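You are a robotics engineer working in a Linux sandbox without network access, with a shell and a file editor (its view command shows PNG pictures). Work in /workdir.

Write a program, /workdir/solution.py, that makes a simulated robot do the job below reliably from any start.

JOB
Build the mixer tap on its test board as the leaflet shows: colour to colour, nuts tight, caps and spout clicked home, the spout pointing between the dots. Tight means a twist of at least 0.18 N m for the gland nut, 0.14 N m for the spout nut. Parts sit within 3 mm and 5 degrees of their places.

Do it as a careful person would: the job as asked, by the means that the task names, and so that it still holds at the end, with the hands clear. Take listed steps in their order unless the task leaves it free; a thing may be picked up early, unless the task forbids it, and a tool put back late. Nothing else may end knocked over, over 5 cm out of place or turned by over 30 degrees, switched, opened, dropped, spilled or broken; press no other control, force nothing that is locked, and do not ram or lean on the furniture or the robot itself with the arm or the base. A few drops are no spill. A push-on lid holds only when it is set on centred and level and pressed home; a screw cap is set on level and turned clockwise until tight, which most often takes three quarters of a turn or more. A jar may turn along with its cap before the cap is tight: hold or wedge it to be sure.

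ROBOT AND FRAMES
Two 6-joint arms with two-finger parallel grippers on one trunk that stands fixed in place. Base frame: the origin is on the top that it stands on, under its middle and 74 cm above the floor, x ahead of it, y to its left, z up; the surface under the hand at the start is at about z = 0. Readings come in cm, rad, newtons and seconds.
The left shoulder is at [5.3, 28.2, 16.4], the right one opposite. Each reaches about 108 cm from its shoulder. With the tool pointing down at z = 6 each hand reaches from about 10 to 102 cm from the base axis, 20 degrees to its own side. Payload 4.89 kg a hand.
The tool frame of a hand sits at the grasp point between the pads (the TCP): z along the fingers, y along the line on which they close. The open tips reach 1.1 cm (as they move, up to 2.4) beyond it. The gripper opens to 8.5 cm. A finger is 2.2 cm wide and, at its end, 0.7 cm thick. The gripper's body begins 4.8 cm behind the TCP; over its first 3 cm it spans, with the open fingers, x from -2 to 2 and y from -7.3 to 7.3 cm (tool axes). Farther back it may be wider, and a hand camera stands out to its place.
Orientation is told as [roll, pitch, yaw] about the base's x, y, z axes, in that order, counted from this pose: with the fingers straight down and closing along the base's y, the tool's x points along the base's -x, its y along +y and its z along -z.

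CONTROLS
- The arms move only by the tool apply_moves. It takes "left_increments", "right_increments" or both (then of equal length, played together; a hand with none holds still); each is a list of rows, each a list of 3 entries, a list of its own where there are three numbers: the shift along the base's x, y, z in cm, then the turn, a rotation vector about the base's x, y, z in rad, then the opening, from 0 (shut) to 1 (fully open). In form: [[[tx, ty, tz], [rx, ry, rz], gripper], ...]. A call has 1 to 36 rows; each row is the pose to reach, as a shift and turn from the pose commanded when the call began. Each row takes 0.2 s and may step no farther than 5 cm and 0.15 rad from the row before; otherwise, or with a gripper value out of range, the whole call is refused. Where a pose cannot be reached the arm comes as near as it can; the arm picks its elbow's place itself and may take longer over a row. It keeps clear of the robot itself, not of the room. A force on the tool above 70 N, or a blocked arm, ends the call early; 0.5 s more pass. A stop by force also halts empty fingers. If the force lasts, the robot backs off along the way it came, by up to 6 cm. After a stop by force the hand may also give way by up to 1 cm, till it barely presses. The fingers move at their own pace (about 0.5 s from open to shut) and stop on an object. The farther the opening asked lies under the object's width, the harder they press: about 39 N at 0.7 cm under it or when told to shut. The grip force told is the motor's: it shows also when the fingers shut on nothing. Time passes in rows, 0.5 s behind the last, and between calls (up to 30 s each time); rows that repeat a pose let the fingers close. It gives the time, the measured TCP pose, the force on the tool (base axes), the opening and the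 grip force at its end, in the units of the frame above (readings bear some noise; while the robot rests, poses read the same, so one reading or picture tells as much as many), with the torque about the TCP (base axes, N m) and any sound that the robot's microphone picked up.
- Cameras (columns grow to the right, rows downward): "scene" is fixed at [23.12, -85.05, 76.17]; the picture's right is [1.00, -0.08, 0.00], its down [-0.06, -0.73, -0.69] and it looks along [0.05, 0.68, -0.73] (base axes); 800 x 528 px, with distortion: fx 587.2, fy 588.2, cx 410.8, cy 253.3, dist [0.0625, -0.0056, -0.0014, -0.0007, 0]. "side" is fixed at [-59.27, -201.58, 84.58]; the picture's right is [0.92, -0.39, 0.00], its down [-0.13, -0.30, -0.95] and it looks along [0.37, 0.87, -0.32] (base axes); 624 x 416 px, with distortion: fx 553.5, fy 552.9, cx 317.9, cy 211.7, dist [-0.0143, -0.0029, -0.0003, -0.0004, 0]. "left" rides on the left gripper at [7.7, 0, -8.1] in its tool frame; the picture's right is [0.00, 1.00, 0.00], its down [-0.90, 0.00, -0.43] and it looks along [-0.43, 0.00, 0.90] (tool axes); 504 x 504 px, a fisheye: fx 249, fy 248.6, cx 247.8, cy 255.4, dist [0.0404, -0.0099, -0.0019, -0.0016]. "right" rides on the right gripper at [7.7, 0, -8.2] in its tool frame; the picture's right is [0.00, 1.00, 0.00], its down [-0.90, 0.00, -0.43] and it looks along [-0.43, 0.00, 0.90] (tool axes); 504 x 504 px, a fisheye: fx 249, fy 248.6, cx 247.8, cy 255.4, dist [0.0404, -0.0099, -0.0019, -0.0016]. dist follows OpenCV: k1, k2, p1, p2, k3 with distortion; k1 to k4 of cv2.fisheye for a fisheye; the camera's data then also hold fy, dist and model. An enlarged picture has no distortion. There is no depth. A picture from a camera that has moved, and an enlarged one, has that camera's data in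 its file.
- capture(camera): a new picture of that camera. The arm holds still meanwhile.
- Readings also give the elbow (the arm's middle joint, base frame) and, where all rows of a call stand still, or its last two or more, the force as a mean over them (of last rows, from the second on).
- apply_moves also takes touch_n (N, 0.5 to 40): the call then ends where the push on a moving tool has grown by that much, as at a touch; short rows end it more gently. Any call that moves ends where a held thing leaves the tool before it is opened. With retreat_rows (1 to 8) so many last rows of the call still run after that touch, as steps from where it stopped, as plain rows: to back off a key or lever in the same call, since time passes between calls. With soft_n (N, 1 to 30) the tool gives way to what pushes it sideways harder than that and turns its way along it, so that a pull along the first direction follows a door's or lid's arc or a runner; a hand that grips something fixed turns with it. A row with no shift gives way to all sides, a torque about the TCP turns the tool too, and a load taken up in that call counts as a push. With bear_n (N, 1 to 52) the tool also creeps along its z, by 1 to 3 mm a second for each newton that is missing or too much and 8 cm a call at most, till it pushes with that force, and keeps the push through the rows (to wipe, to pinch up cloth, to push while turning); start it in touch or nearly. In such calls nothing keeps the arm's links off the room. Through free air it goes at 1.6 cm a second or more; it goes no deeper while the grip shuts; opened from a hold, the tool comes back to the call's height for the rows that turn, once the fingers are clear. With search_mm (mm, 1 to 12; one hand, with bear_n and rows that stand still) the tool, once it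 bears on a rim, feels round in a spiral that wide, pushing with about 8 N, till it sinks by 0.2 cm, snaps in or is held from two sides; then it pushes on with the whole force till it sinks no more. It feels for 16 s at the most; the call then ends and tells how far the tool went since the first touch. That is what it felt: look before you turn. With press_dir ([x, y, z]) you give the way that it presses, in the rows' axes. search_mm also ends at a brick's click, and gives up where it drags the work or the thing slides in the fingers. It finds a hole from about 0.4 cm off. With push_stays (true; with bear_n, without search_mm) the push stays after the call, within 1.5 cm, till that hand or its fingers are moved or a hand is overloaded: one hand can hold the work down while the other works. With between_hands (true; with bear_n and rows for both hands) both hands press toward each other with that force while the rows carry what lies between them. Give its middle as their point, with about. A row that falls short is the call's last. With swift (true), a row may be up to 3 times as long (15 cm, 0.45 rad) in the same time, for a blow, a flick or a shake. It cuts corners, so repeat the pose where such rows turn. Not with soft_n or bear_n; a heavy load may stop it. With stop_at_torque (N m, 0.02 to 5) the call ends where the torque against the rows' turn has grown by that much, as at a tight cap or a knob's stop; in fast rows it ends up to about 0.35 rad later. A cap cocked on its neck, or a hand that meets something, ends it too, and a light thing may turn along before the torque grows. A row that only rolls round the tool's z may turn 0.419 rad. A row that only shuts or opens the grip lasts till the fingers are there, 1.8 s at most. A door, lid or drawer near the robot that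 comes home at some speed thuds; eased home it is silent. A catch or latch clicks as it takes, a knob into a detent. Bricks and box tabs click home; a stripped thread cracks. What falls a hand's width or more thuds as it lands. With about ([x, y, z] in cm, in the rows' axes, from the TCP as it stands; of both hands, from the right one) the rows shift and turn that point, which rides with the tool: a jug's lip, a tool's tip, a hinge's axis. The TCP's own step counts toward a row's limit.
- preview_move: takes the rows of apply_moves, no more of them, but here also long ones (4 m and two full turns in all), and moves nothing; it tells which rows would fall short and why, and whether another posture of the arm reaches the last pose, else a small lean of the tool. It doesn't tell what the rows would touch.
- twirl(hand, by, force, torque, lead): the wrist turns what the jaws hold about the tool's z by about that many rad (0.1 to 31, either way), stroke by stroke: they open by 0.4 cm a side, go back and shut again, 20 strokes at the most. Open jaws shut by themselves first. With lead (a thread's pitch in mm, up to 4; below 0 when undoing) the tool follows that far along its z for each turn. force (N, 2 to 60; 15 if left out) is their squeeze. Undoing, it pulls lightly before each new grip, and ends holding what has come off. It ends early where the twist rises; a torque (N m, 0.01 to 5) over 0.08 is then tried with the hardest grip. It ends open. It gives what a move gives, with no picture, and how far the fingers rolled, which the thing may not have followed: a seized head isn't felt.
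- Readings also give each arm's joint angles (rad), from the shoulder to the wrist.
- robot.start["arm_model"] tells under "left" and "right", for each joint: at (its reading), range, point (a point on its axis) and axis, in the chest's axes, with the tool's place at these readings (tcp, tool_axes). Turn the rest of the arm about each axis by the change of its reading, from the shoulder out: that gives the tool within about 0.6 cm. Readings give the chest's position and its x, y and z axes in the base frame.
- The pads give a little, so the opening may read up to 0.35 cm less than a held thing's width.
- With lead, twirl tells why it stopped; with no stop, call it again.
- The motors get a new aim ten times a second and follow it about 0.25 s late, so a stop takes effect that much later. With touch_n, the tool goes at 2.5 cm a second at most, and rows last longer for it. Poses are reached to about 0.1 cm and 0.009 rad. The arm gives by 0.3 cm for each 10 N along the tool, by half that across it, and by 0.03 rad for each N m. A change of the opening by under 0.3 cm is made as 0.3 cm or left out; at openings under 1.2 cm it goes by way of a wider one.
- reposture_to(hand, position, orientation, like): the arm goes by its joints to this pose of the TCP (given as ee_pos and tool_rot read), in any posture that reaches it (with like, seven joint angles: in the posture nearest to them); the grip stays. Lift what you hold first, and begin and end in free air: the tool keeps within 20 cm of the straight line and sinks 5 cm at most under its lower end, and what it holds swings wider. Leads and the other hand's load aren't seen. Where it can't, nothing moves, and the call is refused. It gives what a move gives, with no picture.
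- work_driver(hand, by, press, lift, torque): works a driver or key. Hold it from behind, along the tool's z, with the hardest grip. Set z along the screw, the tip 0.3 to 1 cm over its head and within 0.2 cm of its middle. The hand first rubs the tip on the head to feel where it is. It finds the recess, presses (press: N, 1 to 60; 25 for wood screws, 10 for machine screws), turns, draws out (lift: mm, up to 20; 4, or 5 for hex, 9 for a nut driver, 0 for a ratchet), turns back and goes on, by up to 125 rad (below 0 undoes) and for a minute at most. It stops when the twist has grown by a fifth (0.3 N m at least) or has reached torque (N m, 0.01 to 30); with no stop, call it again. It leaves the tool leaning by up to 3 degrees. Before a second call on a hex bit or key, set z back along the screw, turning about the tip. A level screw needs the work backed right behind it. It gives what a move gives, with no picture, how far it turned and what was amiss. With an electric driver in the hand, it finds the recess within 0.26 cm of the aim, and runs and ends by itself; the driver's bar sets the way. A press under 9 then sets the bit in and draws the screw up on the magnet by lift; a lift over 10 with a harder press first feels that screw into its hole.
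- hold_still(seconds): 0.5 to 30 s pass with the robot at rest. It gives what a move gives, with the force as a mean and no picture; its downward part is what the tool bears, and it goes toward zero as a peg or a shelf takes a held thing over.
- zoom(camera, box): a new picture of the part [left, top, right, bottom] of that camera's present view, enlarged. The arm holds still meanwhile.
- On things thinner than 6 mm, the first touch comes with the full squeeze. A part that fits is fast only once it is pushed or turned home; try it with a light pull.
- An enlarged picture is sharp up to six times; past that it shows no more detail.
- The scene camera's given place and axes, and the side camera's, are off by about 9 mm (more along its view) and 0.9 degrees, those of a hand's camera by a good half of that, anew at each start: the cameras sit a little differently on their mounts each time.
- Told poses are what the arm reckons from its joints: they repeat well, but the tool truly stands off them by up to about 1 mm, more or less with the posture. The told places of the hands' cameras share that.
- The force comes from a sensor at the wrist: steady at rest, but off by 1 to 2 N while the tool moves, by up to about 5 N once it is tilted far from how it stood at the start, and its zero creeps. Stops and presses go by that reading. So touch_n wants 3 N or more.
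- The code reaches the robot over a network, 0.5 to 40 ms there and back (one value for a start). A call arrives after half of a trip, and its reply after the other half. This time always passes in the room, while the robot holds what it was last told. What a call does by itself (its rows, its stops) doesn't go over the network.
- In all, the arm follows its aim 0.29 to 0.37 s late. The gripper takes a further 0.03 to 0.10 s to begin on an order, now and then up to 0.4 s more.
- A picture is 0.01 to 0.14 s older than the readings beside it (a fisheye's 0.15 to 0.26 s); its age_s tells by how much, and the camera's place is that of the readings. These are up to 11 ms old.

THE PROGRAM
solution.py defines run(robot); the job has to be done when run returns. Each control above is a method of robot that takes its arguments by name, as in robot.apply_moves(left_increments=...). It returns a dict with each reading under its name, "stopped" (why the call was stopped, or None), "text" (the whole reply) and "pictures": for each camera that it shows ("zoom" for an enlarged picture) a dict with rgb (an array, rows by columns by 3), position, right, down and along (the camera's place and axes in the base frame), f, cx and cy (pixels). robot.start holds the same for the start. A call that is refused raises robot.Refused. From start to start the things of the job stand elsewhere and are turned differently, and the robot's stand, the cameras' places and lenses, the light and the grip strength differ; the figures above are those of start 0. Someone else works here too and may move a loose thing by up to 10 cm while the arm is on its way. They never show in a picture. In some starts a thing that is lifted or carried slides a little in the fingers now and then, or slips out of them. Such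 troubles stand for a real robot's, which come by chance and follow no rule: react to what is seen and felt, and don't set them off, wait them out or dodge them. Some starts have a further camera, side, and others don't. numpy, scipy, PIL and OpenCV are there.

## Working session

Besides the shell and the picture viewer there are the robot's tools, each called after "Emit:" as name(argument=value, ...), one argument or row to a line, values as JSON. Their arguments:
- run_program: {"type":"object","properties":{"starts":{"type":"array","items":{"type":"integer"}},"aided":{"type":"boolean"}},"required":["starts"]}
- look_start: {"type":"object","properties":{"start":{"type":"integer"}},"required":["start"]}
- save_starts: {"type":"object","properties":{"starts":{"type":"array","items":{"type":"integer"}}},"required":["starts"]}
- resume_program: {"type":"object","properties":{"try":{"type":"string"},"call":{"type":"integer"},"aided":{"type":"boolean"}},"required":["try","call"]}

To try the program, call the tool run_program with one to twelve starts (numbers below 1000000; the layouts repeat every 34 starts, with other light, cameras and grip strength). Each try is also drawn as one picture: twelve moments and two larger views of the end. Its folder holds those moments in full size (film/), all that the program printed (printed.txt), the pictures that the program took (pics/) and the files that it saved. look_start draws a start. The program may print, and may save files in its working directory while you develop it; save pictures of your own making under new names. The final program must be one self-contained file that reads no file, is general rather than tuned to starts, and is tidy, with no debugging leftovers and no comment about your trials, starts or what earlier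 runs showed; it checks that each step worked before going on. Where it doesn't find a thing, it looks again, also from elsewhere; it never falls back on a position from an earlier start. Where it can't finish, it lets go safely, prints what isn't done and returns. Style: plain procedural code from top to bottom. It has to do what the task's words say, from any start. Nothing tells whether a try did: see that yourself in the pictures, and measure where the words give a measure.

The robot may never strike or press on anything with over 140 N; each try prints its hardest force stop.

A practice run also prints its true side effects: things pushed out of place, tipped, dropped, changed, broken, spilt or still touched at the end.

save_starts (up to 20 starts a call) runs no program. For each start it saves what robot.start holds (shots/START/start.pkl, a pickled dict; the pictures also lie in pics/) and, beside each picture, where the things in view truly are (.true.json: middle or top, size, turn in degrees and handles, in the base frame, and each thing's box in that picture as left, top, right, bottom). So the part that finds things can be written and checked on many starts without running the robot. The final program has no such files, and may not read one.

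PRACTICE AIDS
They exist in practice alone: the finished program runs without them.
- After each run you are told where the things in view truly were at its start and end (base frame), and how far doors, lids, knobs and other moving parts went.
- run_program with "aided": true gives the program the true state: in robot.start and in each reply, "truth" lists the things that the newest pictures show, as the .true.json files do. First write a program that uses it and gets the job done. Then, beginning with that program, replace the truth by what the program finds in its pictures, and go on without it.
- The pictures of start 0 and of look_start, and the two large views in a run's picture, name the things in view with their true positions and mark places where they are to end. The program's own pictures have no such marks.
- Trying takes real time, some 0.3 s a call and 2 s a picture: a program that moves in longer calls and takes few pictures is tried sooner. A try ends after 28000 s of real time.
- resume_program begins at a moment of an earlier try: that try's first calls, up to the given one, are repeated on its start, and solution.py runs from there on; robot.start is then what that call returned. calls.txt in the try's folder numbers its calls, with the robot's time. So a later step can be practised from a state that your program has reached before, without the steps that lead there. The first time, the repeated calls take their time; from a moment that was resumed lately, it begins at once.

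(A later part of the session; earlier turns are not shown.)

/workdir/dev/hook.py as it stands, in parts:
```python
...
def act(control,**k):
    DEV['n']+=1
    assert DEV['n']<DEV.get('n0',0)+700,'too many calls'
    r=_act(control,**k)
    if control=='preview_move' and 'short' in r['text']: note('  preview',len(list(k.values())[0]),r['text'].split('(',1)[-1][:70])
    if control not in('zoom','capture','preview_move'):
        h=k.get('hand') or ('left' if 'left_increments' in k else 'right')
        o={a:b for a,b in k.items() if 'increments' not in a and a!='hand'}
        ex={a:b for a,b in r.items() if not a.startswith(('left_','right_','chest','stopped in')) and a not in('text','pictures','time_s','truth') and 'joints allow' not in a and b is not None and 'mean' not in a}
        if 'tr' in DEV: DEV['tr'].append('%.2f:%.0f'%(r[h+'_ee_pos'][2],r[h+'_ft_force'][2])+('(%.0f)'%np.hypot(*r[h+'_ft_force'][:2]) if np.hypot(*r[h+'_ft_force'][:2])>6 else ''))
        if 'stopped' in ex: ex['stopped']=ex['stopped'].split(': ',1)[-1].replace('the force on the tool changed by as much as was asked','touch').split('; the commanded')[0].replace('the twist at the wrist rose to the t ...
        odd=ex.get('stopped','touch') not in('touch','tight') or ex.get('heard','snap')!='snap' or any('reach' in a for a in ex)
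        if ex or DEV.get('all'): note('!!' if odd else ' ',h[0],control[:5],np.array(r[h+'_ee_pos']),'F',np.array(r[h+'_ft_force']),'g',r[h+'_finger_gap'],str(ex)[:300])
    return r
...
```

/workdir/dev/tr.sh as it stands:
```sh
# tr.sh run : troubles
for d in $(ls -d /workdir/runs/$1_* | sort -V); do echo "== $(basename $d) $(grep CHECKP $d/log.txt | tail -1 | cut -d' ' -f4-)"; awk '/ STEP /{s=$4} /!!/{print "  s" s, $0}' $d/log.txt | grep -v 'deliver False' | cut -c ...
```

Emit:
run_program(
  starts=[13,14,15,16,17,18,19,20,21,22,23,24],
)

```text
start 13: the program ran to its end; ended at 2040 s after 1028 calls; force stops 0; side effects: none; picture: runs/047_start13/film.png
truly, at the start (base frame, cm): mixer body middle [14.4, 26.4, 3.1], turned -158.0 degrees; wall rose middle [22.7, 7.9, 0.8], turned -158.0 degrees; union seal middle [47.9, 0.1, 0.4], turned 140.0 degrees; red cartridge middle [38.0, 0.9, 3.5], turned 131.0 degrees; valve cover middle [48.0, 38.2, 1.0], turned -4.0 degrees; cross lever middle [44.1, 27.6, 0.9], turned -15.0 degrees; wall rose middle [34.8, -15.2, 0.8], turned -97.0 degrees; union seal middle [45.8, -12.9, 0.4], turned -139.0 degrees; blue cartridge middle [30.6, -8.5, 3.5], turned -62.0 degrees; valve cover middle [36.2, 52.6, 1.0], turned -100.0 degrees; cross lever middle [55.0, -23.9, 0.9], turned -18.0 degrees; spout bush middle [13.6, -33.7, 1.6], turned -86.0 degrees; spout ring middle [42.2, -35.3, 0.4], turned 101.0 degrees; gland nut middle [23.7, 39.4, 0.7], turned -60.0 degrees; red index cap middle [33.3, 38.1, 0.6], turned -95.0 degrees; gland nut middle [23.0, 47.3, 0.7], turned -20.0 degrees
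truly, at the end (base frame, cm): mixer body middle [31.5, 15.0, 6.7], turned -90.0 degrees; wall rose middle [31.5, 7.5, 2.6], turned -112.0 degrees; union seal middle [31.5, 22.5, 5.4], turned 169.0 degrees; red cartridge middle [31.6, 22.4, 10.5], turned 160.0 degrees; valve cover middle [31.5, 22.5, 10.5], turned -4.0 degrees; cross lever middle [31.6, 22.4, 12.4], turned -90.0 degrees; wall rose middle [31.5, 22.5, 2.6], turned -51.0 degrees; union seal middle [31.6, 7.5, 5.4], turned -117.0 degrees; blue cartridge middle [31.4, 7.5, 10.5], turned -48.0 degrees; valve cover middle [31.5, 7.5, 10.5], turned -175.0 degrees; cross lever middle [31.5, 7.5, 12.4], turned -90.0 degrees; spout bush middle [31.5, 15.0, 9.0], turned -52.0 degrees; spout ring middle [31.5, 15.0, 10.2], turned 152.0 degrees; gland nut middle [31.5, 22.5, 9.9], turned -91.0 degrees; red index cap middle [31.6, 22.4, 14.0], turned -125.0 degrees; gland nut middle [31.4, 7.5, 9.9], turned -126.0 degrees
Not fitted: spout

start 14: the program ran to its end; ended at 1752 s after 897 calls; force stops 0; side effects: none; picture: runs/047_start14/film.png
truly, at the start (base frame, cm): mixer body middle [21.7, 30.4, 3.1], turned -116.0 degrees; wall rose middle [47.4, 0.4, 0.8], turned -177.0 degrees; union seal middle [34.9, -26.5, 0.4], turned 83.0 degrees; red cartridge middle [19.6, 10.1, 3.5], turned 158.0 degrees; valve cover middle [44.0, 34.7, 1.0], turned 173.0 degrees; cross lever middle [13.1, -13.3, 0.9], turned -48.0 degrees; wall rose middle [12.5, 0.6, 0.8], turned 167.0 degrees; union seal middle [50.5, -16.9, 0.4], turned 174.0 degrees; blue cartridge middle [18.9, -15.3, 3.5], turned -4.0 degrees; valve cover middle [39.3, 7.2, 1.0], turned -118.0 degrees; cross lever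 middle [44.8, -37.0, 0.9], turned -18.0 degrees; spout bush middle [15.6, -26.2, 1.6], turned 55.0 degrees; spout ring middle [21.0, -35.1, 0.4], turned 157.0 degrees; gland nut middle [34.8, 26.0, 0.7], turned -95.0 degrees; red index cap middle [40.4, 29.3, 0.6], turned -117.0 degrees; gland nut middle [34.1, 34.5, 0.7], turned -83.0 degrees
truly, at the end (base frame, cm): mixer body middle [31.5, 5.1, 6.7], turned -90.0 degrees; wall rose middle [31.5, 12.5, 2.6], turned -163.0 degrees; union seal middle [31.6, -2.5, 5.4], turned 127.0 degrees; red cartridge middle [31.6, 12.6, 10.5], turned 158.0 degrees; valve cover middle [31.5, 12.6, 10.5], turned 128.0 degrees; cross lever middle [31.6, 12.5, 12.4], turned -89.0 degrees; wall rose middle [31.5, -2.5, 2.6], turned 77.0 degrees; union seal middle [31.5, 12.5, 5.4], turned -140.0 degrees; blue cartridge middle [31.5, -2.4, 10.5], turned -4.0 degrees; valve cover middle [31.4, -2.4, 10.5], turned 32.0 degrees; cross lever middle [31.5, -2.4, 12.4], turned -91.0 degrees; spout bush middle [31.5, 5.0, 9.0], turned 85.0 degrees; spout ring middle [31.5, 5.1, 10.2], turned 150.0 degrees; gland nut middle [31.5, 12.6, 9.9], turned -102.0 degrees; red index cap middle [31.6, 12.6, 14.0], turned -147.0 degrees; gland nut middle [31.5, -2.4, 9.9], turned -111.0 degrees
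Not fitted: spout

start 15: the program ran to its end; ended at 2323 s after 1056 calls; force stops 0; side effects: none; picture: runs/047_start15/film.png
truly, at the start (base frame, cm): mixer body middle [13.6, 27.3, 3.1], turned -138.0 degrees; wall rose middle [21.9, -5.1, 0.8], turned -22.0 degrees; union seal middle [16.9, -21.9, 0.4], turned -104.0 degrees; red cartridge middle [22.9, -38.1, 3.5], turned 73.0 degrees; valve cover middle [22.3, 7.0, 1.0], turned 61.0 degrees; cross lever middle [59.4, -36.2, 0.9], turned 78.0 degrees; wall rose middle [39.3, -27.8, 0.8], turned -95.0 degrees; union seal middle [4.8, -20.5, 0.4], turned 118.0 degrees; blue cartridge middle [43.1, -6.4, 3.5], turned -113.0 degrees; valve cover middle [34.8, 34.2, 1.0], turned 93.0 degrees; cross lever middle [42.1, 0.9, 0.9], turned 62.0 degrees; spout bush middle [18.4, -41.5, 1.6], turned -108.0 degrees; spout ring middle [23.5, -32.1, 0.4], turned 59.0 degrees; gland nut middle [35.0, 17.7, 0.7], turned -20.0 degrees; red index cap middle [44.3, 21.9, 0.6], turned -121.0 degrees; gland nut middle [34.2, 25.1, 0.7], turned -100.0 degrees
truly, at the end (base frame, cm): mixer body middle [31.5, 0.0, 6.7], turned -90.0 degrees; wall rose middle [31.5, -7.5, 2.6], turned -7.0 degrees; red cartridge middle [31.5, 7.6, 10.5], turned 104.0 degrees; valve cover middle [31.5, -7.5, 10.5], turned 32.0 degrees; cross lever middle [31.5, -7.5, 12.4], turned 91.0 degrees; wall rose middle [31.5, 7.5, 2.6], turned -51.0 degrees; blue cartridge middle [31.5, -7.5, 10.5], turned -114.0 degrees; valve cover middle [31.6, 7.5, 10.5], turned 52.0 degrees; cross lever middle [31.5, 7.5, 12.4], turned 91.0 degrees; spout bush middle [31.5, 0.1, 9.0], turned 1.0 degrees; spout ring middle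 [31.5, 0.1, 10.2], turned 96.0 degrees; gland nut middle [31.5, 7.5, 9.9], turned -42.0 degrees; red index cap middle [31.5, 7.6, 14.0], turned -121.0 degrees; gland nut middle [31.5, -7.5, 9.9], turned -152.0 degrees; blue index cap middle [31.5, -7.5, 14.1], turned 83.0 degrees; spout nut middle [31.5, 0.0, 10.2], turned -165.0 degrees
Not fitted: spout

start 16: the program ran to its end; ended at 2478 s after 1239 calls; force stops 1, the hardest at 131 N; side effects: none; picture: runs/047_start16/film.png
truly, at the start (base frame, cm): mixer body middle [35.3, 50.8, 3.1], turned 173.0 degrees; wall rose middle [18.4, -41.7, 0.8], turned -67.0 degrees; union seal middle [22.6, -31.2, 0.4], turned -71.0 degrees; red cartridge middle [19.2, -4.8, 3.5], turned 63.0 degrees; valve cover middle [48.6, 26.1, 1.0], turned -120.0 degrees; cross lever middle [35.4, -45.0, 0.9], turned -161.0 degrees; wall rose middle [38.9, -28.1, 0.8], turned 150.0 degrees; union seal middle [43.8, -41.1, 0.4], turned -150.0 degrees; blue cartridge middle [19.0, -15.9, 3.5], turned 170.0 degrees; valve cover middle [46.9, -3.9, 1.0], turned -171.0 degrees; cross lever middle [23.2, -21.7, 0.9], turned -161.0 degrees; spout bush middle [50.0, -39.4, 1.6], turned -120.0 degrees; spout ring middle [44.6, -20.2, 0.4], turned 136.0 degrees; gland nut middle [19.7, 11.2, 0.7], turned -153.0 degrees; red index cap middle [34.2, 25.1, 0.6], turned -98.0 degrees; gland nut middle [46.4, 9.1, 0.7], turned -129.0 degrees
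truly, at the end (base frame, cm): mixer body middle [31.5, -5.0, 6.7], turned -91.0 degrees; wall rose middle [31.5, -12.5, 2.6], turned 144.0 degrees; union seal middle [31.5, -12.5, 5.4], turned -43.0 degrees; red cartridge middle [31.6, 2.6, 10.5], turned 78.0 degrees; valve cover middle [31.5, 2.5, 10.5], turned -165.0 degrees; cross lever middle [31.5, -12.5, 12.4], turned -90.0 degrees; wall rose middle [31.5, 2.5, 2.6], turned -166.0 degrees; union seal middle [31.5, 2.5, 5.4], turned -81.0 degrees; blue cartridge middle [31.5, -12.5, 10.5], turned -176.0 degrees; valve cover middle [31.4, -12.4, 10.5], turned 172.0 degrees; cross lever middle [31.6, 2.6, 12.4], turned 92.0 degrees; spout bush middle [31.5, -5.0, 9.0], turned -106.0 degrees; spout ring middle [31.5, -5.0, 10.2], turned 124.0 degrees; gland nut middle [31.4, -12.5, 9.9], turned -164.0 degrees; red index cap middle [31.5, 2.5, 14.1], turned -113.0 degrees; gland nut middle [31.6, 2.5, 9.9], turned -156.0 degrees
Not fitted: index cap, index

start 17: the program ran to its end; ended at 1720 s after 883 calls; force stops 0; side effects: none; picture: runs/047_start17/film.png
truly, at the start (base frame, cm): mixer body middle [50.3, 41.0, 3.1], turned 12.0 degrees; wall rose middle [12.1, -27.5, 0.8], turned -133.0 degrees; union seal middle [38.6, -12.9, 0.4], turned 156.0 degrees; red cartridge middle [34.5, -19.8, 3.5], turned -23.0 degrees; valve cover middle [47.9, 22.9, 1.0], turned -69.0 degrees; cross lever middle [39.8, 15.4, 0.9], turned 86.0 degrees; wall rose middle [20.2, -44.4, 0.8], turned -88.0 degrees; union seal middle [55.2, -15.6, 0.4], turned 52.0 degrees; blue cartridge middle [20.4, -5.7, 3.5], turned 80.0 degrees; valve cover middle [49.0, 11.2, 1.0], turned -36.0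 degrees; cross lever middle [52.7, -25.7, 0.9], turned -173.0 degrees; spout bush middle [34.1, -14.5, 1.6], turned 180.0 degrees; spout ring middle [23.3, -14.0, 0.4], turned -163.0 degrees; gland nut middle [25.7, 24.5, 0.7], turned -45.0 degrees; red index cap middle [37.5, 34.1, 0.6], turned -100.0 degrees; gland nut middle [27.4, 31.4, 0.7], turned 91.0 degrees
truly, at the end (base frame, cm): mixer body middle [31.5, 5.0, 6.7], turned -89.0 degrees; wall rose middle [31.5, 12.5, 2.6], turned -88.0 degrees; union seal middle [31.6, 12.5, 5.4], turned 156.0 degrees; red cartridge middle [31.5, 12.5, 10.5], turned 8.0 degrees; valve cover middle [31.6, -2.4, 10.5], turned -99.0 degrees; cross lever middle [31.6, -2.4, 12.4], turned 90.0 degrees; wall rose middle [31.6, -2.5, 2.6], turned 17.0 degrees; union seal middle [31.6, -2.5, 5.4], turned 82.0 degrees; blue cartridge middle [31.6, -2.4, 10.5], turned 95.0 degrees; valve cover middle [31.4, 12.5, 10.5], turned -36.0 degrees; cross lever middle [31.5, 12.5, 12.4], turned 90.0 degrees; spout bush middle [31.6, 5.0, 9.0], turned -165.0 degrees; spout ring middle [31.6, 5.0, 10.2], turned -147.0 degrees; gland nut middle [31.4, 12.5, 9.9], turned -73.0 degrees; red index cap middle [31.5, 12.5, 14.0], turned -145.0 degrees; gland nut middle [31.6, -2.5, 9.9], turned 20.0 degrees
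The tap is built.

start 18: the program ran to its end; ended at 2543 s after 1135 calls; force stops 0; side effects: none; picture: runs/047_start18/film.png
truly, at the start (base frame, cm): mixer body middle [48.8, 27.8, 3.1], turned 77.0 degrees; wall rose middle [44.4, -27.6, 0.8], turned -150.0 degrees; union seal middle [19.6, -3.6, 0.4], turned 9.0 degrees; red cartridge middle [41.6, -3.4, 3.5], turned 2.0 degrees; valve cover middle [20.2, 38.5, 1.0], turned -67.0 degrees; cross lever middle [46.2, 12.2, 0.9], turned 132.0 degrees; wall rose middle [23.0, -12.6, 0.8], turned -4.0 degrees; union seal middle [28.9, -38.2, 0.4], turned -31.0 degrees; blue cartridge middle [38.6, -46.1, 3.5], turned 55.0 degrees; valve cover middle [13.6, 25.1, 1.0], turned 93.0 degrees; cross lever middle [30.0, -24.6, 0.9], turned 89.0 degrees; spout bush middle [36.4, -14.3, 1.6], turned 108.0 degrees; spout ring middle [53.9, -28.0, 0.4], turned -65.0 degrees; gland nut middle [32.5, 23.5, 0.7], turned -98.0 degrees; red index cap middle [37.2, 35.7, 0.6], turned -73.0 degrees; gland nut middle [27.9, 35.5, 0.7], turned -54.0 degrees
truly, at the end (base frame, cm): mixer body middle [31.5, 4.9, 6.7], turned -90.0 degrees; wall rose middle [31.5, 12.5, 2.6], turned -105.0 degrees; union seal middle [31.5, 12.5, 5.4], turned 11.0 degrees; red cartridge middle [31.6, 12.4, 10.5], turned 17.0 degrees; valve cover middle [31.5, -2.6, 10.5], turned -157.0 degrees; cross lever middle [31.5, -2.6, 12.4], turned 90.0 degrees; wall rose middle [31.5, -2.5, 2.6], turned -4.0 degrees; union seal middle [31.5, -2.5, 5.4], turned 28.0 degrees; blue cartridge middle [31.5, -2.6, 10.5], turned 130.0 degrees; valve cover middle [31.6, 12.5, 10.5], turned 78.0 degrees; cross lever middle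 [31.6, 12.5, 12.4], turned 90.0 degrees; spout bush middle [31.5, 5.0, 9.0], turned 138.0 degrees; spout ring middle [31.5, 5.0, 10.2], turned -27.0 degrees; gland nut middle [31.5, 12.4, 9.9], turned -110.0 degrees; red index cap middle [31.6, 12.4, 14.0], turned -67.0 degrees; gland nut middle [31.4, -2.6, 9.9], turned -89.0 degrees
Not fitted: spout

start 19: the program ran to its end; ended at 1700 s after 618 calls; force stops 0; side effects: none; picture: runs/047_start19/film.png
truly, at the start (base frame, cm): mixer body middle [36.1, 38.4, 3.1], turned -177.0 degrees; wall rose middle [19.3, -21.9, 0.8], turned -161.0 degrees; union seal middle [15.7, -34.9, 0.4], turned -10.0 degrees; red cartridge middle [36.1, -44.4, 3.5], turned -175.0 degrees; valve cover middle [5.5, 21.9, 1.0], turned -116.0 degrees; cross lever middle [-3.8, -10.3, 0.9], turned -162.0 degrees; wall rose middle [6.8, -28.8, 0.8], turned 112.0 degrees; union seal middle [27.8, -32.7, 0.4], turned 133.0 degrees; blue cartridge middle [34.2, -15.6, 3.5], turned -5.0 degrees; valve cover middle [24.4, 21.9, 1.0], turned -73.0 degrees; cross lever middle [10.9, -6.7, 0.9], turned -39.0 degrees; spout bush middle [39.5, -18.7, 1.6], turned 9.0 degrees; spout ring middle [34.1, -29.2, 0.4], turned -175.0 degrees; gland nut middle [15.3, 23.7, 0.7], turned -62.0 degrees; red index cap middle [35.8, 15.2, 0.6], turned -62.0 degrees; gland nut middle [25.8, 29.5, 0.7], turned -120.0 degrees
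truly, at the end (base frame, cm): mixer body middle [43.0, 54.0, 3.1], turned -150.0 degrees; wall rose middle [21.5, 7.5, 2.6], turned -131.0 degrees; union seal middle [21.5, -7.5, 5.4], turned 69.0 degrees; red cartridge middle [36.1, -44.4, 3.5], turned -175.0 degrees; valve cover middle [5.5, 21.9, 1.0], turned -116.0 degrees; cross lever middle [-3.8, -10.3, 0.9], turned -162.0 degrees; wall rose middle [21.6, -7.5, 2.6], turned 127.0 degrees; union seal middle [21.6, 7.5, 5.4], turned 162.0 degrees; blue cartridge middle [34.2, -15.6, 3.5], turned -5.0 degrees; valve cover middle [24.4, 21.9, 1.0], turned -73.0 degrees; cross lever middle [10.9, -6.7, 0.9], turned -39.0 degrees; spout bush middle [39.5, -18.7, 1.6], turned 9.0 degrees; spout ring middle [34.1, -29.2, 0.4], turned -175.0 degrees; gland nut middle [15.3, 23.7, 0.7], turned -62.0 degrees; red index cap middle [35.8, 15.2, 0.6], turned -62.0 degrees; gland nut middle [25.8, 29.5, 0.7], turned -120.0 degrees
Not fitted: mixer body, cart

start 20: the program ran to its end; ended at 1883 s after 966 calls; force stops 0; side effects: none; picture: runs/047_start20/film.png
truly, at the start (base frame, cm): mixer body middle [12.6, 18.7, 3.1], turned -65.0 degrees; wall rose middle [39.3, -15.0, 0.8], turned -70.0 degrees; union seal middle [17.6, -35.2, 0.4], turned -93.0 degrees; red cartridge middle [38.6, -1.3, 3.5], turned -90.0 degrees; valve cover middle [35.7, 42.0, 1.0], turned 174.0 degrees; cross lever middle [4.6, -12.2, 0.9], turned 99.0 degrees; wall rose middle [36.7, -44.5, 0.8], turned 99.0 degrees; union seal middle [11.6, -31.5, 0.4], turned -69.0 degrees; blue cartridge middle [26.0, -53.0, 3.5], turned 12.0 degrees; valve cover middle [52.2, 21.8, 1.0], turned 160.0 degrees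; cross lever middle [30.2, -25.1, 0.9], turned -7.0 degrees; spout bush middle [34.3, -33.9, 1.6], turned -76.0 degrees; spout ring middle [42.5, -31.2, 0.4], turned -145.0 degrees; gland nut middle [31.2, -1.7, 0.7], turned -146.0 degrees; red index cap middle [39.2, 6.9, 0.6], turned -60.0 degrees; gland nut middle [26.2, 20.7, 0.7], turned -92.0 degrees
truly, at the end (base frame, cm): mixer body middle [21.5, -10.0, 6.7], turned -91.0 degrees; wall rose middle [21.5, -2.4, 2.6], turned -41.0 degrees; union seal middle [21.6, -17.5, 5.4], turned -50.0 degrees; red cartridge middle [21.6, -2.5, 10.5], turned -106.0 degrees; valve cover middle [21.4, -17.5, 10.5], turned 144.0 degrees; cross lever middle [21.5, -17.5, 12.4], turned 90.0 degrees; wall rose middle [21.5, -17.5, 2.6], turned 160.0 degrees; union seal middle [21.5, -2.5, 5.4], turned -8.0 degrees; blue cartridge middle [21.5, -17.5, 10.5], turned 146.0 degrees; valve cover middle [21.6, -2.5, 10.5], turned 160.0 degrees; cross lever middle [21.6, -2.5, 12.4], turned -90.0 degrees; spout bush middle [21.6, -10.0, 9.0], turned -17.0 degrees; spout ring middle [21.6, -10.0, 10.2], turned -89.0 degrees; gland nut middle [21.6, -2.5, 9.9], turned -161.0 degrees; red index cap middle [21.6, -2.5, 14.0], turned -60.0 degrees; gland nut middle [21.4, -17.5, 9.9], turned -151.0 degrees
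The tap is built.

start 21: the program ran to its end; ended at 1474 s after 725 calls; force stops 0; side effects: none; picture: runs/047_start21/film.png
truly, at the start (base frame, cm): mixer body middle [16.9, 16.6, 3.1], turned -60.0 degrees; wall rose middle [26.2, -39.4, 0.8], turned -89.0 degrees; union seal middle [34.6, -38.4, 0.4], turned -111.0 degrees; red cartridge middle [44.1, -31.5, 3.5], turned -133.0 degrees; valve cover middle [34.3, 5.8, 1.0], turned 86.0 degrees; cross lever middle [9.0, -10.4, 0.9], turned -58.0 degrees; wall rose middle [42.5, -25.0, 0.8], turned -173.0 degrees; union seal middle [20.2, -24.5, 0.4], turned -35.0 degrees; blue cartridge middle [14.4, -3.7, 3.5], turned -143.0 degrees; valve cover middle [13.5, 31.6, 1.0], turned 131.0 degrees; cross lever middle [15.2, -34.5, 0.9], turned 93.0 degrees; spout bush middle [43.2, -13.4, 1.6], turned 151.0 degrees; spout ring middle [34.8, -28.0, 0.4], turned 53.0 degrees; gland nut middle [27.4, 15.7, 0.7], turned -90.0 degrees; red index cap middle [43.6, 19.6, 0.6], turned 110.0 degrees; gland nut middle [28.3, 24.3, 0.7], turned -89.0 degrees
truly, at the end (base frame, cm): mixer body middle [26.5, -5.0, 6.7], turned -91.0 degrees; wall rose middle [26.5, -12.5, 2.6], turned -59.0 degrees; union seal middle [26.5, 2.5, 5.4], turned -3.0 degrees; red cartridge middle [26.6, 2.5, 10.5], turned -88.0 degrees; valve cover middle [26.5, 2.5, 10.5], turned -34.0 degrees; cross lever middle [26.6, 2.6, 12.4], turned -90.0 degrees; wall rose middle [26.5, 2.5, 2.6], turned -99.0 degrees; union seal middle [26.5, -12.5, 5.4], turned -19.0 degrees; blue cartridge middle [26.4, -12.5, 10.5], turned -144.0 degrees; valve cover middle [26.4, -12.5, 10.5], turned 56.0 degrees; cross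 lever middle [15.2, -34.5, 0.9], turned 93.0 degrees; spout bush middle [26.5, -5.0, 9.0], turned 166.0 degrees; spout ring middle [26.5, -5.0, 10.2], turned 88.0 degrees; gland nut middle [26.6, 2.5, 9.9], turned -99.0 degrees; red index cap middle [43.6, 19.6, 0.6], turned 110.0 degrees; gland nut middle [26.4, -12.5, 9.9], turned -130.0 degrees
Not fitted: cross lever, ind

start 22: the program ran to its end; ended at 1750 s after 879 calls; force stops 0; side effects: none; picture: runs/047_start22/film.png
truly, at the start (base frame, cm): mixer body middle [19.3, 18.7, 3.1], turned 80.0 degrees; wall rose middle [21.9, 3.4, 0.8], turned 46.0 degrees; union seal middle [34.5, -21.6, 0.4], turned 71.0 degrees; red cartridge middle [41.7, -3.5, 3.5], turned -142.0 degrees; valve cover middle [49.1, 51.8, 1.0], turned -152.0 degrees; cross lever middle [50.1, -27.0, 0.9], turned 123.0 degrees; wall rose middle [8.0, -21.9, 0.8], turned -159.0 degrees; union seal middle [21.8, -8.1, 0.4], turned -147.0 degrees; blue cartridge middle [26.8, -29.2, 3.5], turned -95.0 degrees; valve cover middle [15.9, 51.8, 1.0], turned 33.0 degrees; cross lever middle [34.1, -14.2, 0.9], turned 158.0 degrees; spout bush middle [34.2, -4.6, 1.6], turned -147.0 degrees; spout ring middle [50.4, -7.2, 0.4], turned 70.0 degrees; gland nut middle [25.8, 39.4, 0.7], turned -82.0 degrees; red index cap middle [46.9, 35.7, 0.6], turned -81.0 degrees; gland nut middle [32.5, 41.3, 0.7], turned -54.0 degrees
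truly, at the end (base frame, cm): mixer body middle [31.5, 15.0, 6.7], turned -90.0 degrees; wall rose middle [31.5, 22.5, 2.6], turned 61.0 degrees; union seal middle [31.6, 22.5, 5.4], turned 119.0 degrees; red cartridge middle [31.5, 22.5, 10.5], turned -127.0 degrees; valve cover middle [31.5, 22.5, 10.5], turned 42.0 degrees; cross lever middle [31.6, 22.5, 12.4], turned 90.0 degrees; wall rose middle [31.5, 7.5, 2.6], turned -114.0 degrees; union seal middle [31.6, 7.5, 5.4], turned -132.0 degrees; blue cartridge middle [31.5, 7.5, 10.5], turned -66.0 degrees; valve cover middle [31.5, 7.5, 10.5], turned -13.0 degrees; cross lever middle [31.6, 7.5, 12.4], turned 90.0 degrees; spout bush middle [31.5, 15.0, 9.0], turned -134.0 degrees; spout ring middle [31.4, 15.0, 10.2], turned 75.0 degrees; gland nut middle [31.4, 7.5, 9.9], turned -125.0 degrees; red index cap middle [31.5, 22.5, 14.0], turned -111.0 degrees; gland nut middle [31.5, 22.5, 9.9], turned -107.0 degrees
The tap is built.

start 23: the program ran to its end; ended at 3376 s after 1839 calls; force stops 0; side effects: none; picture: runs/047_start23/film.png
truly, at the start (base frame, cm): mixer body middle [13.4, 21.8, 3.1], turned 111.0 degrees; wall rose middle [55.3, -34.3, 0.8], turned 33.0 degrees; union seal middle [42.6, -29.3, 0.4], turned 170.0 degrees; red cartridge middle [17.5, -43.4, 3.5], turned 137.0 degrees; valve cover middle [55.2, 25.4, 1.0], turned -153.0 degrees; cross lever middle [34.3, -26.1, 0.9], turned -61.0 degrees; wall rose middle [13.6, -16.0, 0.8], turned 80.0 degrees; union seal middle [18.0, -34.1, 0.4], turned 151.0 degrees; blue cartridge middle [29.4, -49.6, 3.5], turned -117.0 degrees; valve cover middle [48.1, 17.5, 1.0], turned 89.0 degrees; cross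 lever middle [33.9, -38.4, 0.9], turned -114.0 degrees; spout bush middle [45.0, -21.7, 1.6], turned -155.0 degrees; spout ring middle [15.9, -28.7, 0.4], turned -42.0 degrees; gland nut middle [22.8, 4.1, 0.7], turned -97.0 degrees; red index cap middle [34.1, 20.5, 0.6], turned -87.0 degrees; gland nut middle [25.6, 23.8, 0.7], turned -95.0 degrees
truly, at the end (base frame, cm): mixer body middle [31.5, -5.0, 6.7], turned -91.0 degrees; wall rose middle [31.5, -12.5, 2.6], turned 69.0 degrees; union seal middle [31.5, 2.5, 5.4], turned -147.0 degrees; red cartridge middle [31.6, 2.5, 10.5], turned -77.0 degrees; valve cover middle [31.6, 2.5, 10.5], turned -150.0 degrees; cross lever middle [31.6, 2.5, 12.4], turned 90.0 degrees; wall rose middle [31.5, 2.5, 2.6], turned 81.0 degrees; union seal middle [31.5, -12.6, 5.4], turned -164.0 degrees; blue cartridge middle [31.5, -12.5, 10.5], turned -28.0 degrees; valve cover middle [31.4, -12.5, 10.5], turned 74.0 degrees; cross lever middle [31.5, -12.5, 12.4], turned -90.0 degrees; spout bush middle [31.6, -5.0, 9.0], turned -125.0 degrees; spout ring middle [31.5, -5.0, 10.2], turned -60.0 degrees; gland nut middle [31.4, -12.5, 9.9], turned -91.0 degrees; red index cap middle [31.6, 2.5, 14.0], turned -102.0 degrees; gland nut middle [31.6, 2.5, 9.9], turned -124.0 degrees

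start 24: the program ran to its end; ended at 185 s after 143 calls; force stops 0; side effects: none; picture: runs/047_start24/film.png
truly, at the start (base frame, cm): mixer body middle [27.3, 45.6, 3.1], turned 87.0 degrees; wall rose middle [49.1, 0.9, 0.8], turned -180.0 degrees; union seal middle [18.9, -4.1, 0.4], turned 122.0 degrees; red cartridge middle [23.0, -26.0, 3.5], turned 119.0 degrees; valve cover middle [8.3, 14.9, 1.0], turned -146.0 degrees; cross lever middle [19.0, 11.0, 0.9], turned 41.0 degrees; wall rose middle [34.8, -33.0, 0.8], turned -73.0 degrees; union seal middle [40.3, -19.9, 0.4], turned -170.0 degrees; blue cartridge middle [42.3, 2.2, 3.5], turned -168.0 degrees; valve cover middle [57.7, 34.2, 1.0], turned 108.0 degrees; cross lever middle [13.1, -8.1, 0.9], turned -80.0 degrees; spout bush middle [43.8, -11.0, 1.6], turned -149.0 degrees; spout ring middle [55.1, -28.7, 0.4], turned 36.0 degrees; gland nut middle [38.4, 20.3, 0.7], turned -94.0 degrees; red index cap middle [41.4, 37.8, 0.6], turned -61.0 degrees; gland nut middle [33.7, 34.9, 0.7], turned -82.0 degrees
truly, at the end (base frame, cm): mixer body middle [27.3, 45.6, 3.1], turned 87.0 degrees; wall rose middle [49.1, 0.9, 0.8], turned -180.0 degrees; union seal middle [18.9, -4.1, 0.4], turned 122.0 degrees; red cartridge middle [23.0, -26.0, 3.5], turned 119.0 degrees; valve cover middle [8.3, 14.9, 1.0], turned -146.0 degrees; cross lever middle [19.0, 11.0, 0.9], turned 41.0 degrees; wall rose middle [34.8, -33.0, 0.8], turned -73.0 degrees; union seal middle [40.3, -19.9, 0.4], turned -170.0 degrees; blue cartridge middle [42.3, 2.2, 3.5], turned -168.0 degrees; valve cover middle [57.7, 34.2, 1.0], turned 108.0 degrees; cross lever middle [13.1, -8.1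, 0.9], turned -80.0 degrees; spout bush middle [43.8, -11.0, 1.6], turned -149.0 degrees; spout ring middle [55.1, -28.7, 0.4], turned 36.0 degrees; gland nut middle [38.4, 20.3, 0.7], turned -94.0 degrees; red index cap middle [41.4, 37.8, 0.6], turned -61.0 degrees; gland nut middle [33.7, 34.9, 0.7], turned -82.0 degrees
Not fitted: wall rose, wall
```

```bash
cd /workdir; sh dev/tr.sh 047 130 6
```

```text
== 047_start13 18 t=1956 real=3328 cpu=513
  s3 [248 p80] !! still_held False ([0.00 0.00 2.52] d<22.5 0.0 0.0>)
  s3 [296 p93] !! still_held False ([0.00 0.00 2.52] d<115.1 0.0 0.0>)
  s9 [621 p145] !! pick False 0.01
  s18 [1011 p215] !! pick False 0.33
  s18 [1024 p219] !! make_room False
  s18 [1024 p219] !! FAILED spout 0 None
== 047_start14 18 t=1621 real=2574 cpu=202
  s10 [563 p128] !! pick False 0.00
  s18 [880 p193] !! seated False
  s18 [880 p193] !! secure False
  s18 [893 p197] !! make_room False
  s18 [893 p197] !! FAILED spout 0 None
== 047_start15 18 t=1620 real=2506 cpu=198
  s18 [834 p183] !! pick False 0.64
  s18 [868 p191] !! still_held False ([0.00 0.00 15.01] d<180.0 -1.0 0.0>)
  s18 [901 p198] !! pick False 0.64
  s18 [927 p205] !! pick False 0.61
  s18 [954 p212] !! pick False 0.65
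  s18 [1004 p220] !! secure False
== 047_start16 16 t=1985 real=2978 cpu=271
  s1 [204 p66] !! r apply [30.98 -12.93 4.80] F [0.40 -1.50 0.20] g 6.65 {'right hand out of reach, approached as far as the arm c
  s3 [339 p76] !! r apply [27.93 -31.05 2.56] F [0.70 0.40 4.50] g 3.53 {'stopped': 'the force on the tool passed its limit at 131
  s12 [815 p142] !! l apply [43.16 -2.60 17.94] F [-0.60 0.90 0.70] g 3.53 {'stopped': 'the held thing left the tool', 'heard': 't
  s15 [943 p171] !! r apply [35.39 -44.93 17.29] F [-0.30 0.30 0.20] g 1.10 {'stopped': 'the held thing left the tool', 'stops so 
  s16 [1025 p187] !! secure False
  s16 [1045 p190] !! secure False
== 047_start17 end t=1704 real=2789 cpu=203
  s11 [593 p133] !! pick False 0.05
== 047_start18 18 t=1658 real=2588 cpu=182
  s18 [873 p183] !! pick False 0.55
  s18 [898 p190] !! pick False 0.62
  s18 [1135 p264] !! search False
  s18 [1135 p264] !! FAILED spout 0 None
== 047_start19 4 t=475 real=651 cpu=71
  s4 [614 p191] !! search False
  s4 [614 p191] !! FAILED mixer body 0 None
== 047_start20 end t=1861 real=3180 cpu=217
== 047_start21 15 t=1454 real=2223 cpu=183
  s2 [194 p70] !! pick False 0.01
  s15 [720 p165] !! make_room False
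  s15 [720 p165] !! FAILED cross lever -1 None
== 047_start22 end t=1736 real=2768 cpu=182
  s3 [253 p78] !! l apply [21.80 -8.15 2.55] F [-0.30 -0.90 0.40] g 2.29 {'stopped': 'the held thing left the tool'}
== 047_start23 18 t=2374 real=3615 cpu=472
  s3 [338 p78] !! l apply [17.97 -33.39 2.76] F [0.40 1.00 0.30] g 2.24 {'stopped': 'the held thing left the tool'}
  s4 [385 p86] !! pick False 0.74
  s4 [419 p94] !! pick False 0.71
  s4 [448 p102] !! pick False 0.68
  s5 [574 p123] !! r apply [46.82 -20.65 18.21] F [0.40 -0.30 1.20] g 0.00 {'stopped': 'the held thing left the tool', 'heard': 't
  s18 [1159 p230] !! pick False 0.62
== 047_start24 
  s [65 p28] !! calibrate False left ([0.00 0.00 0.00] <0.0 0.0 0.0>)
  s [139 p68] !! calibrate False left ([0.00 0.00 0.00] <0.0 0.0 0.0>)
```

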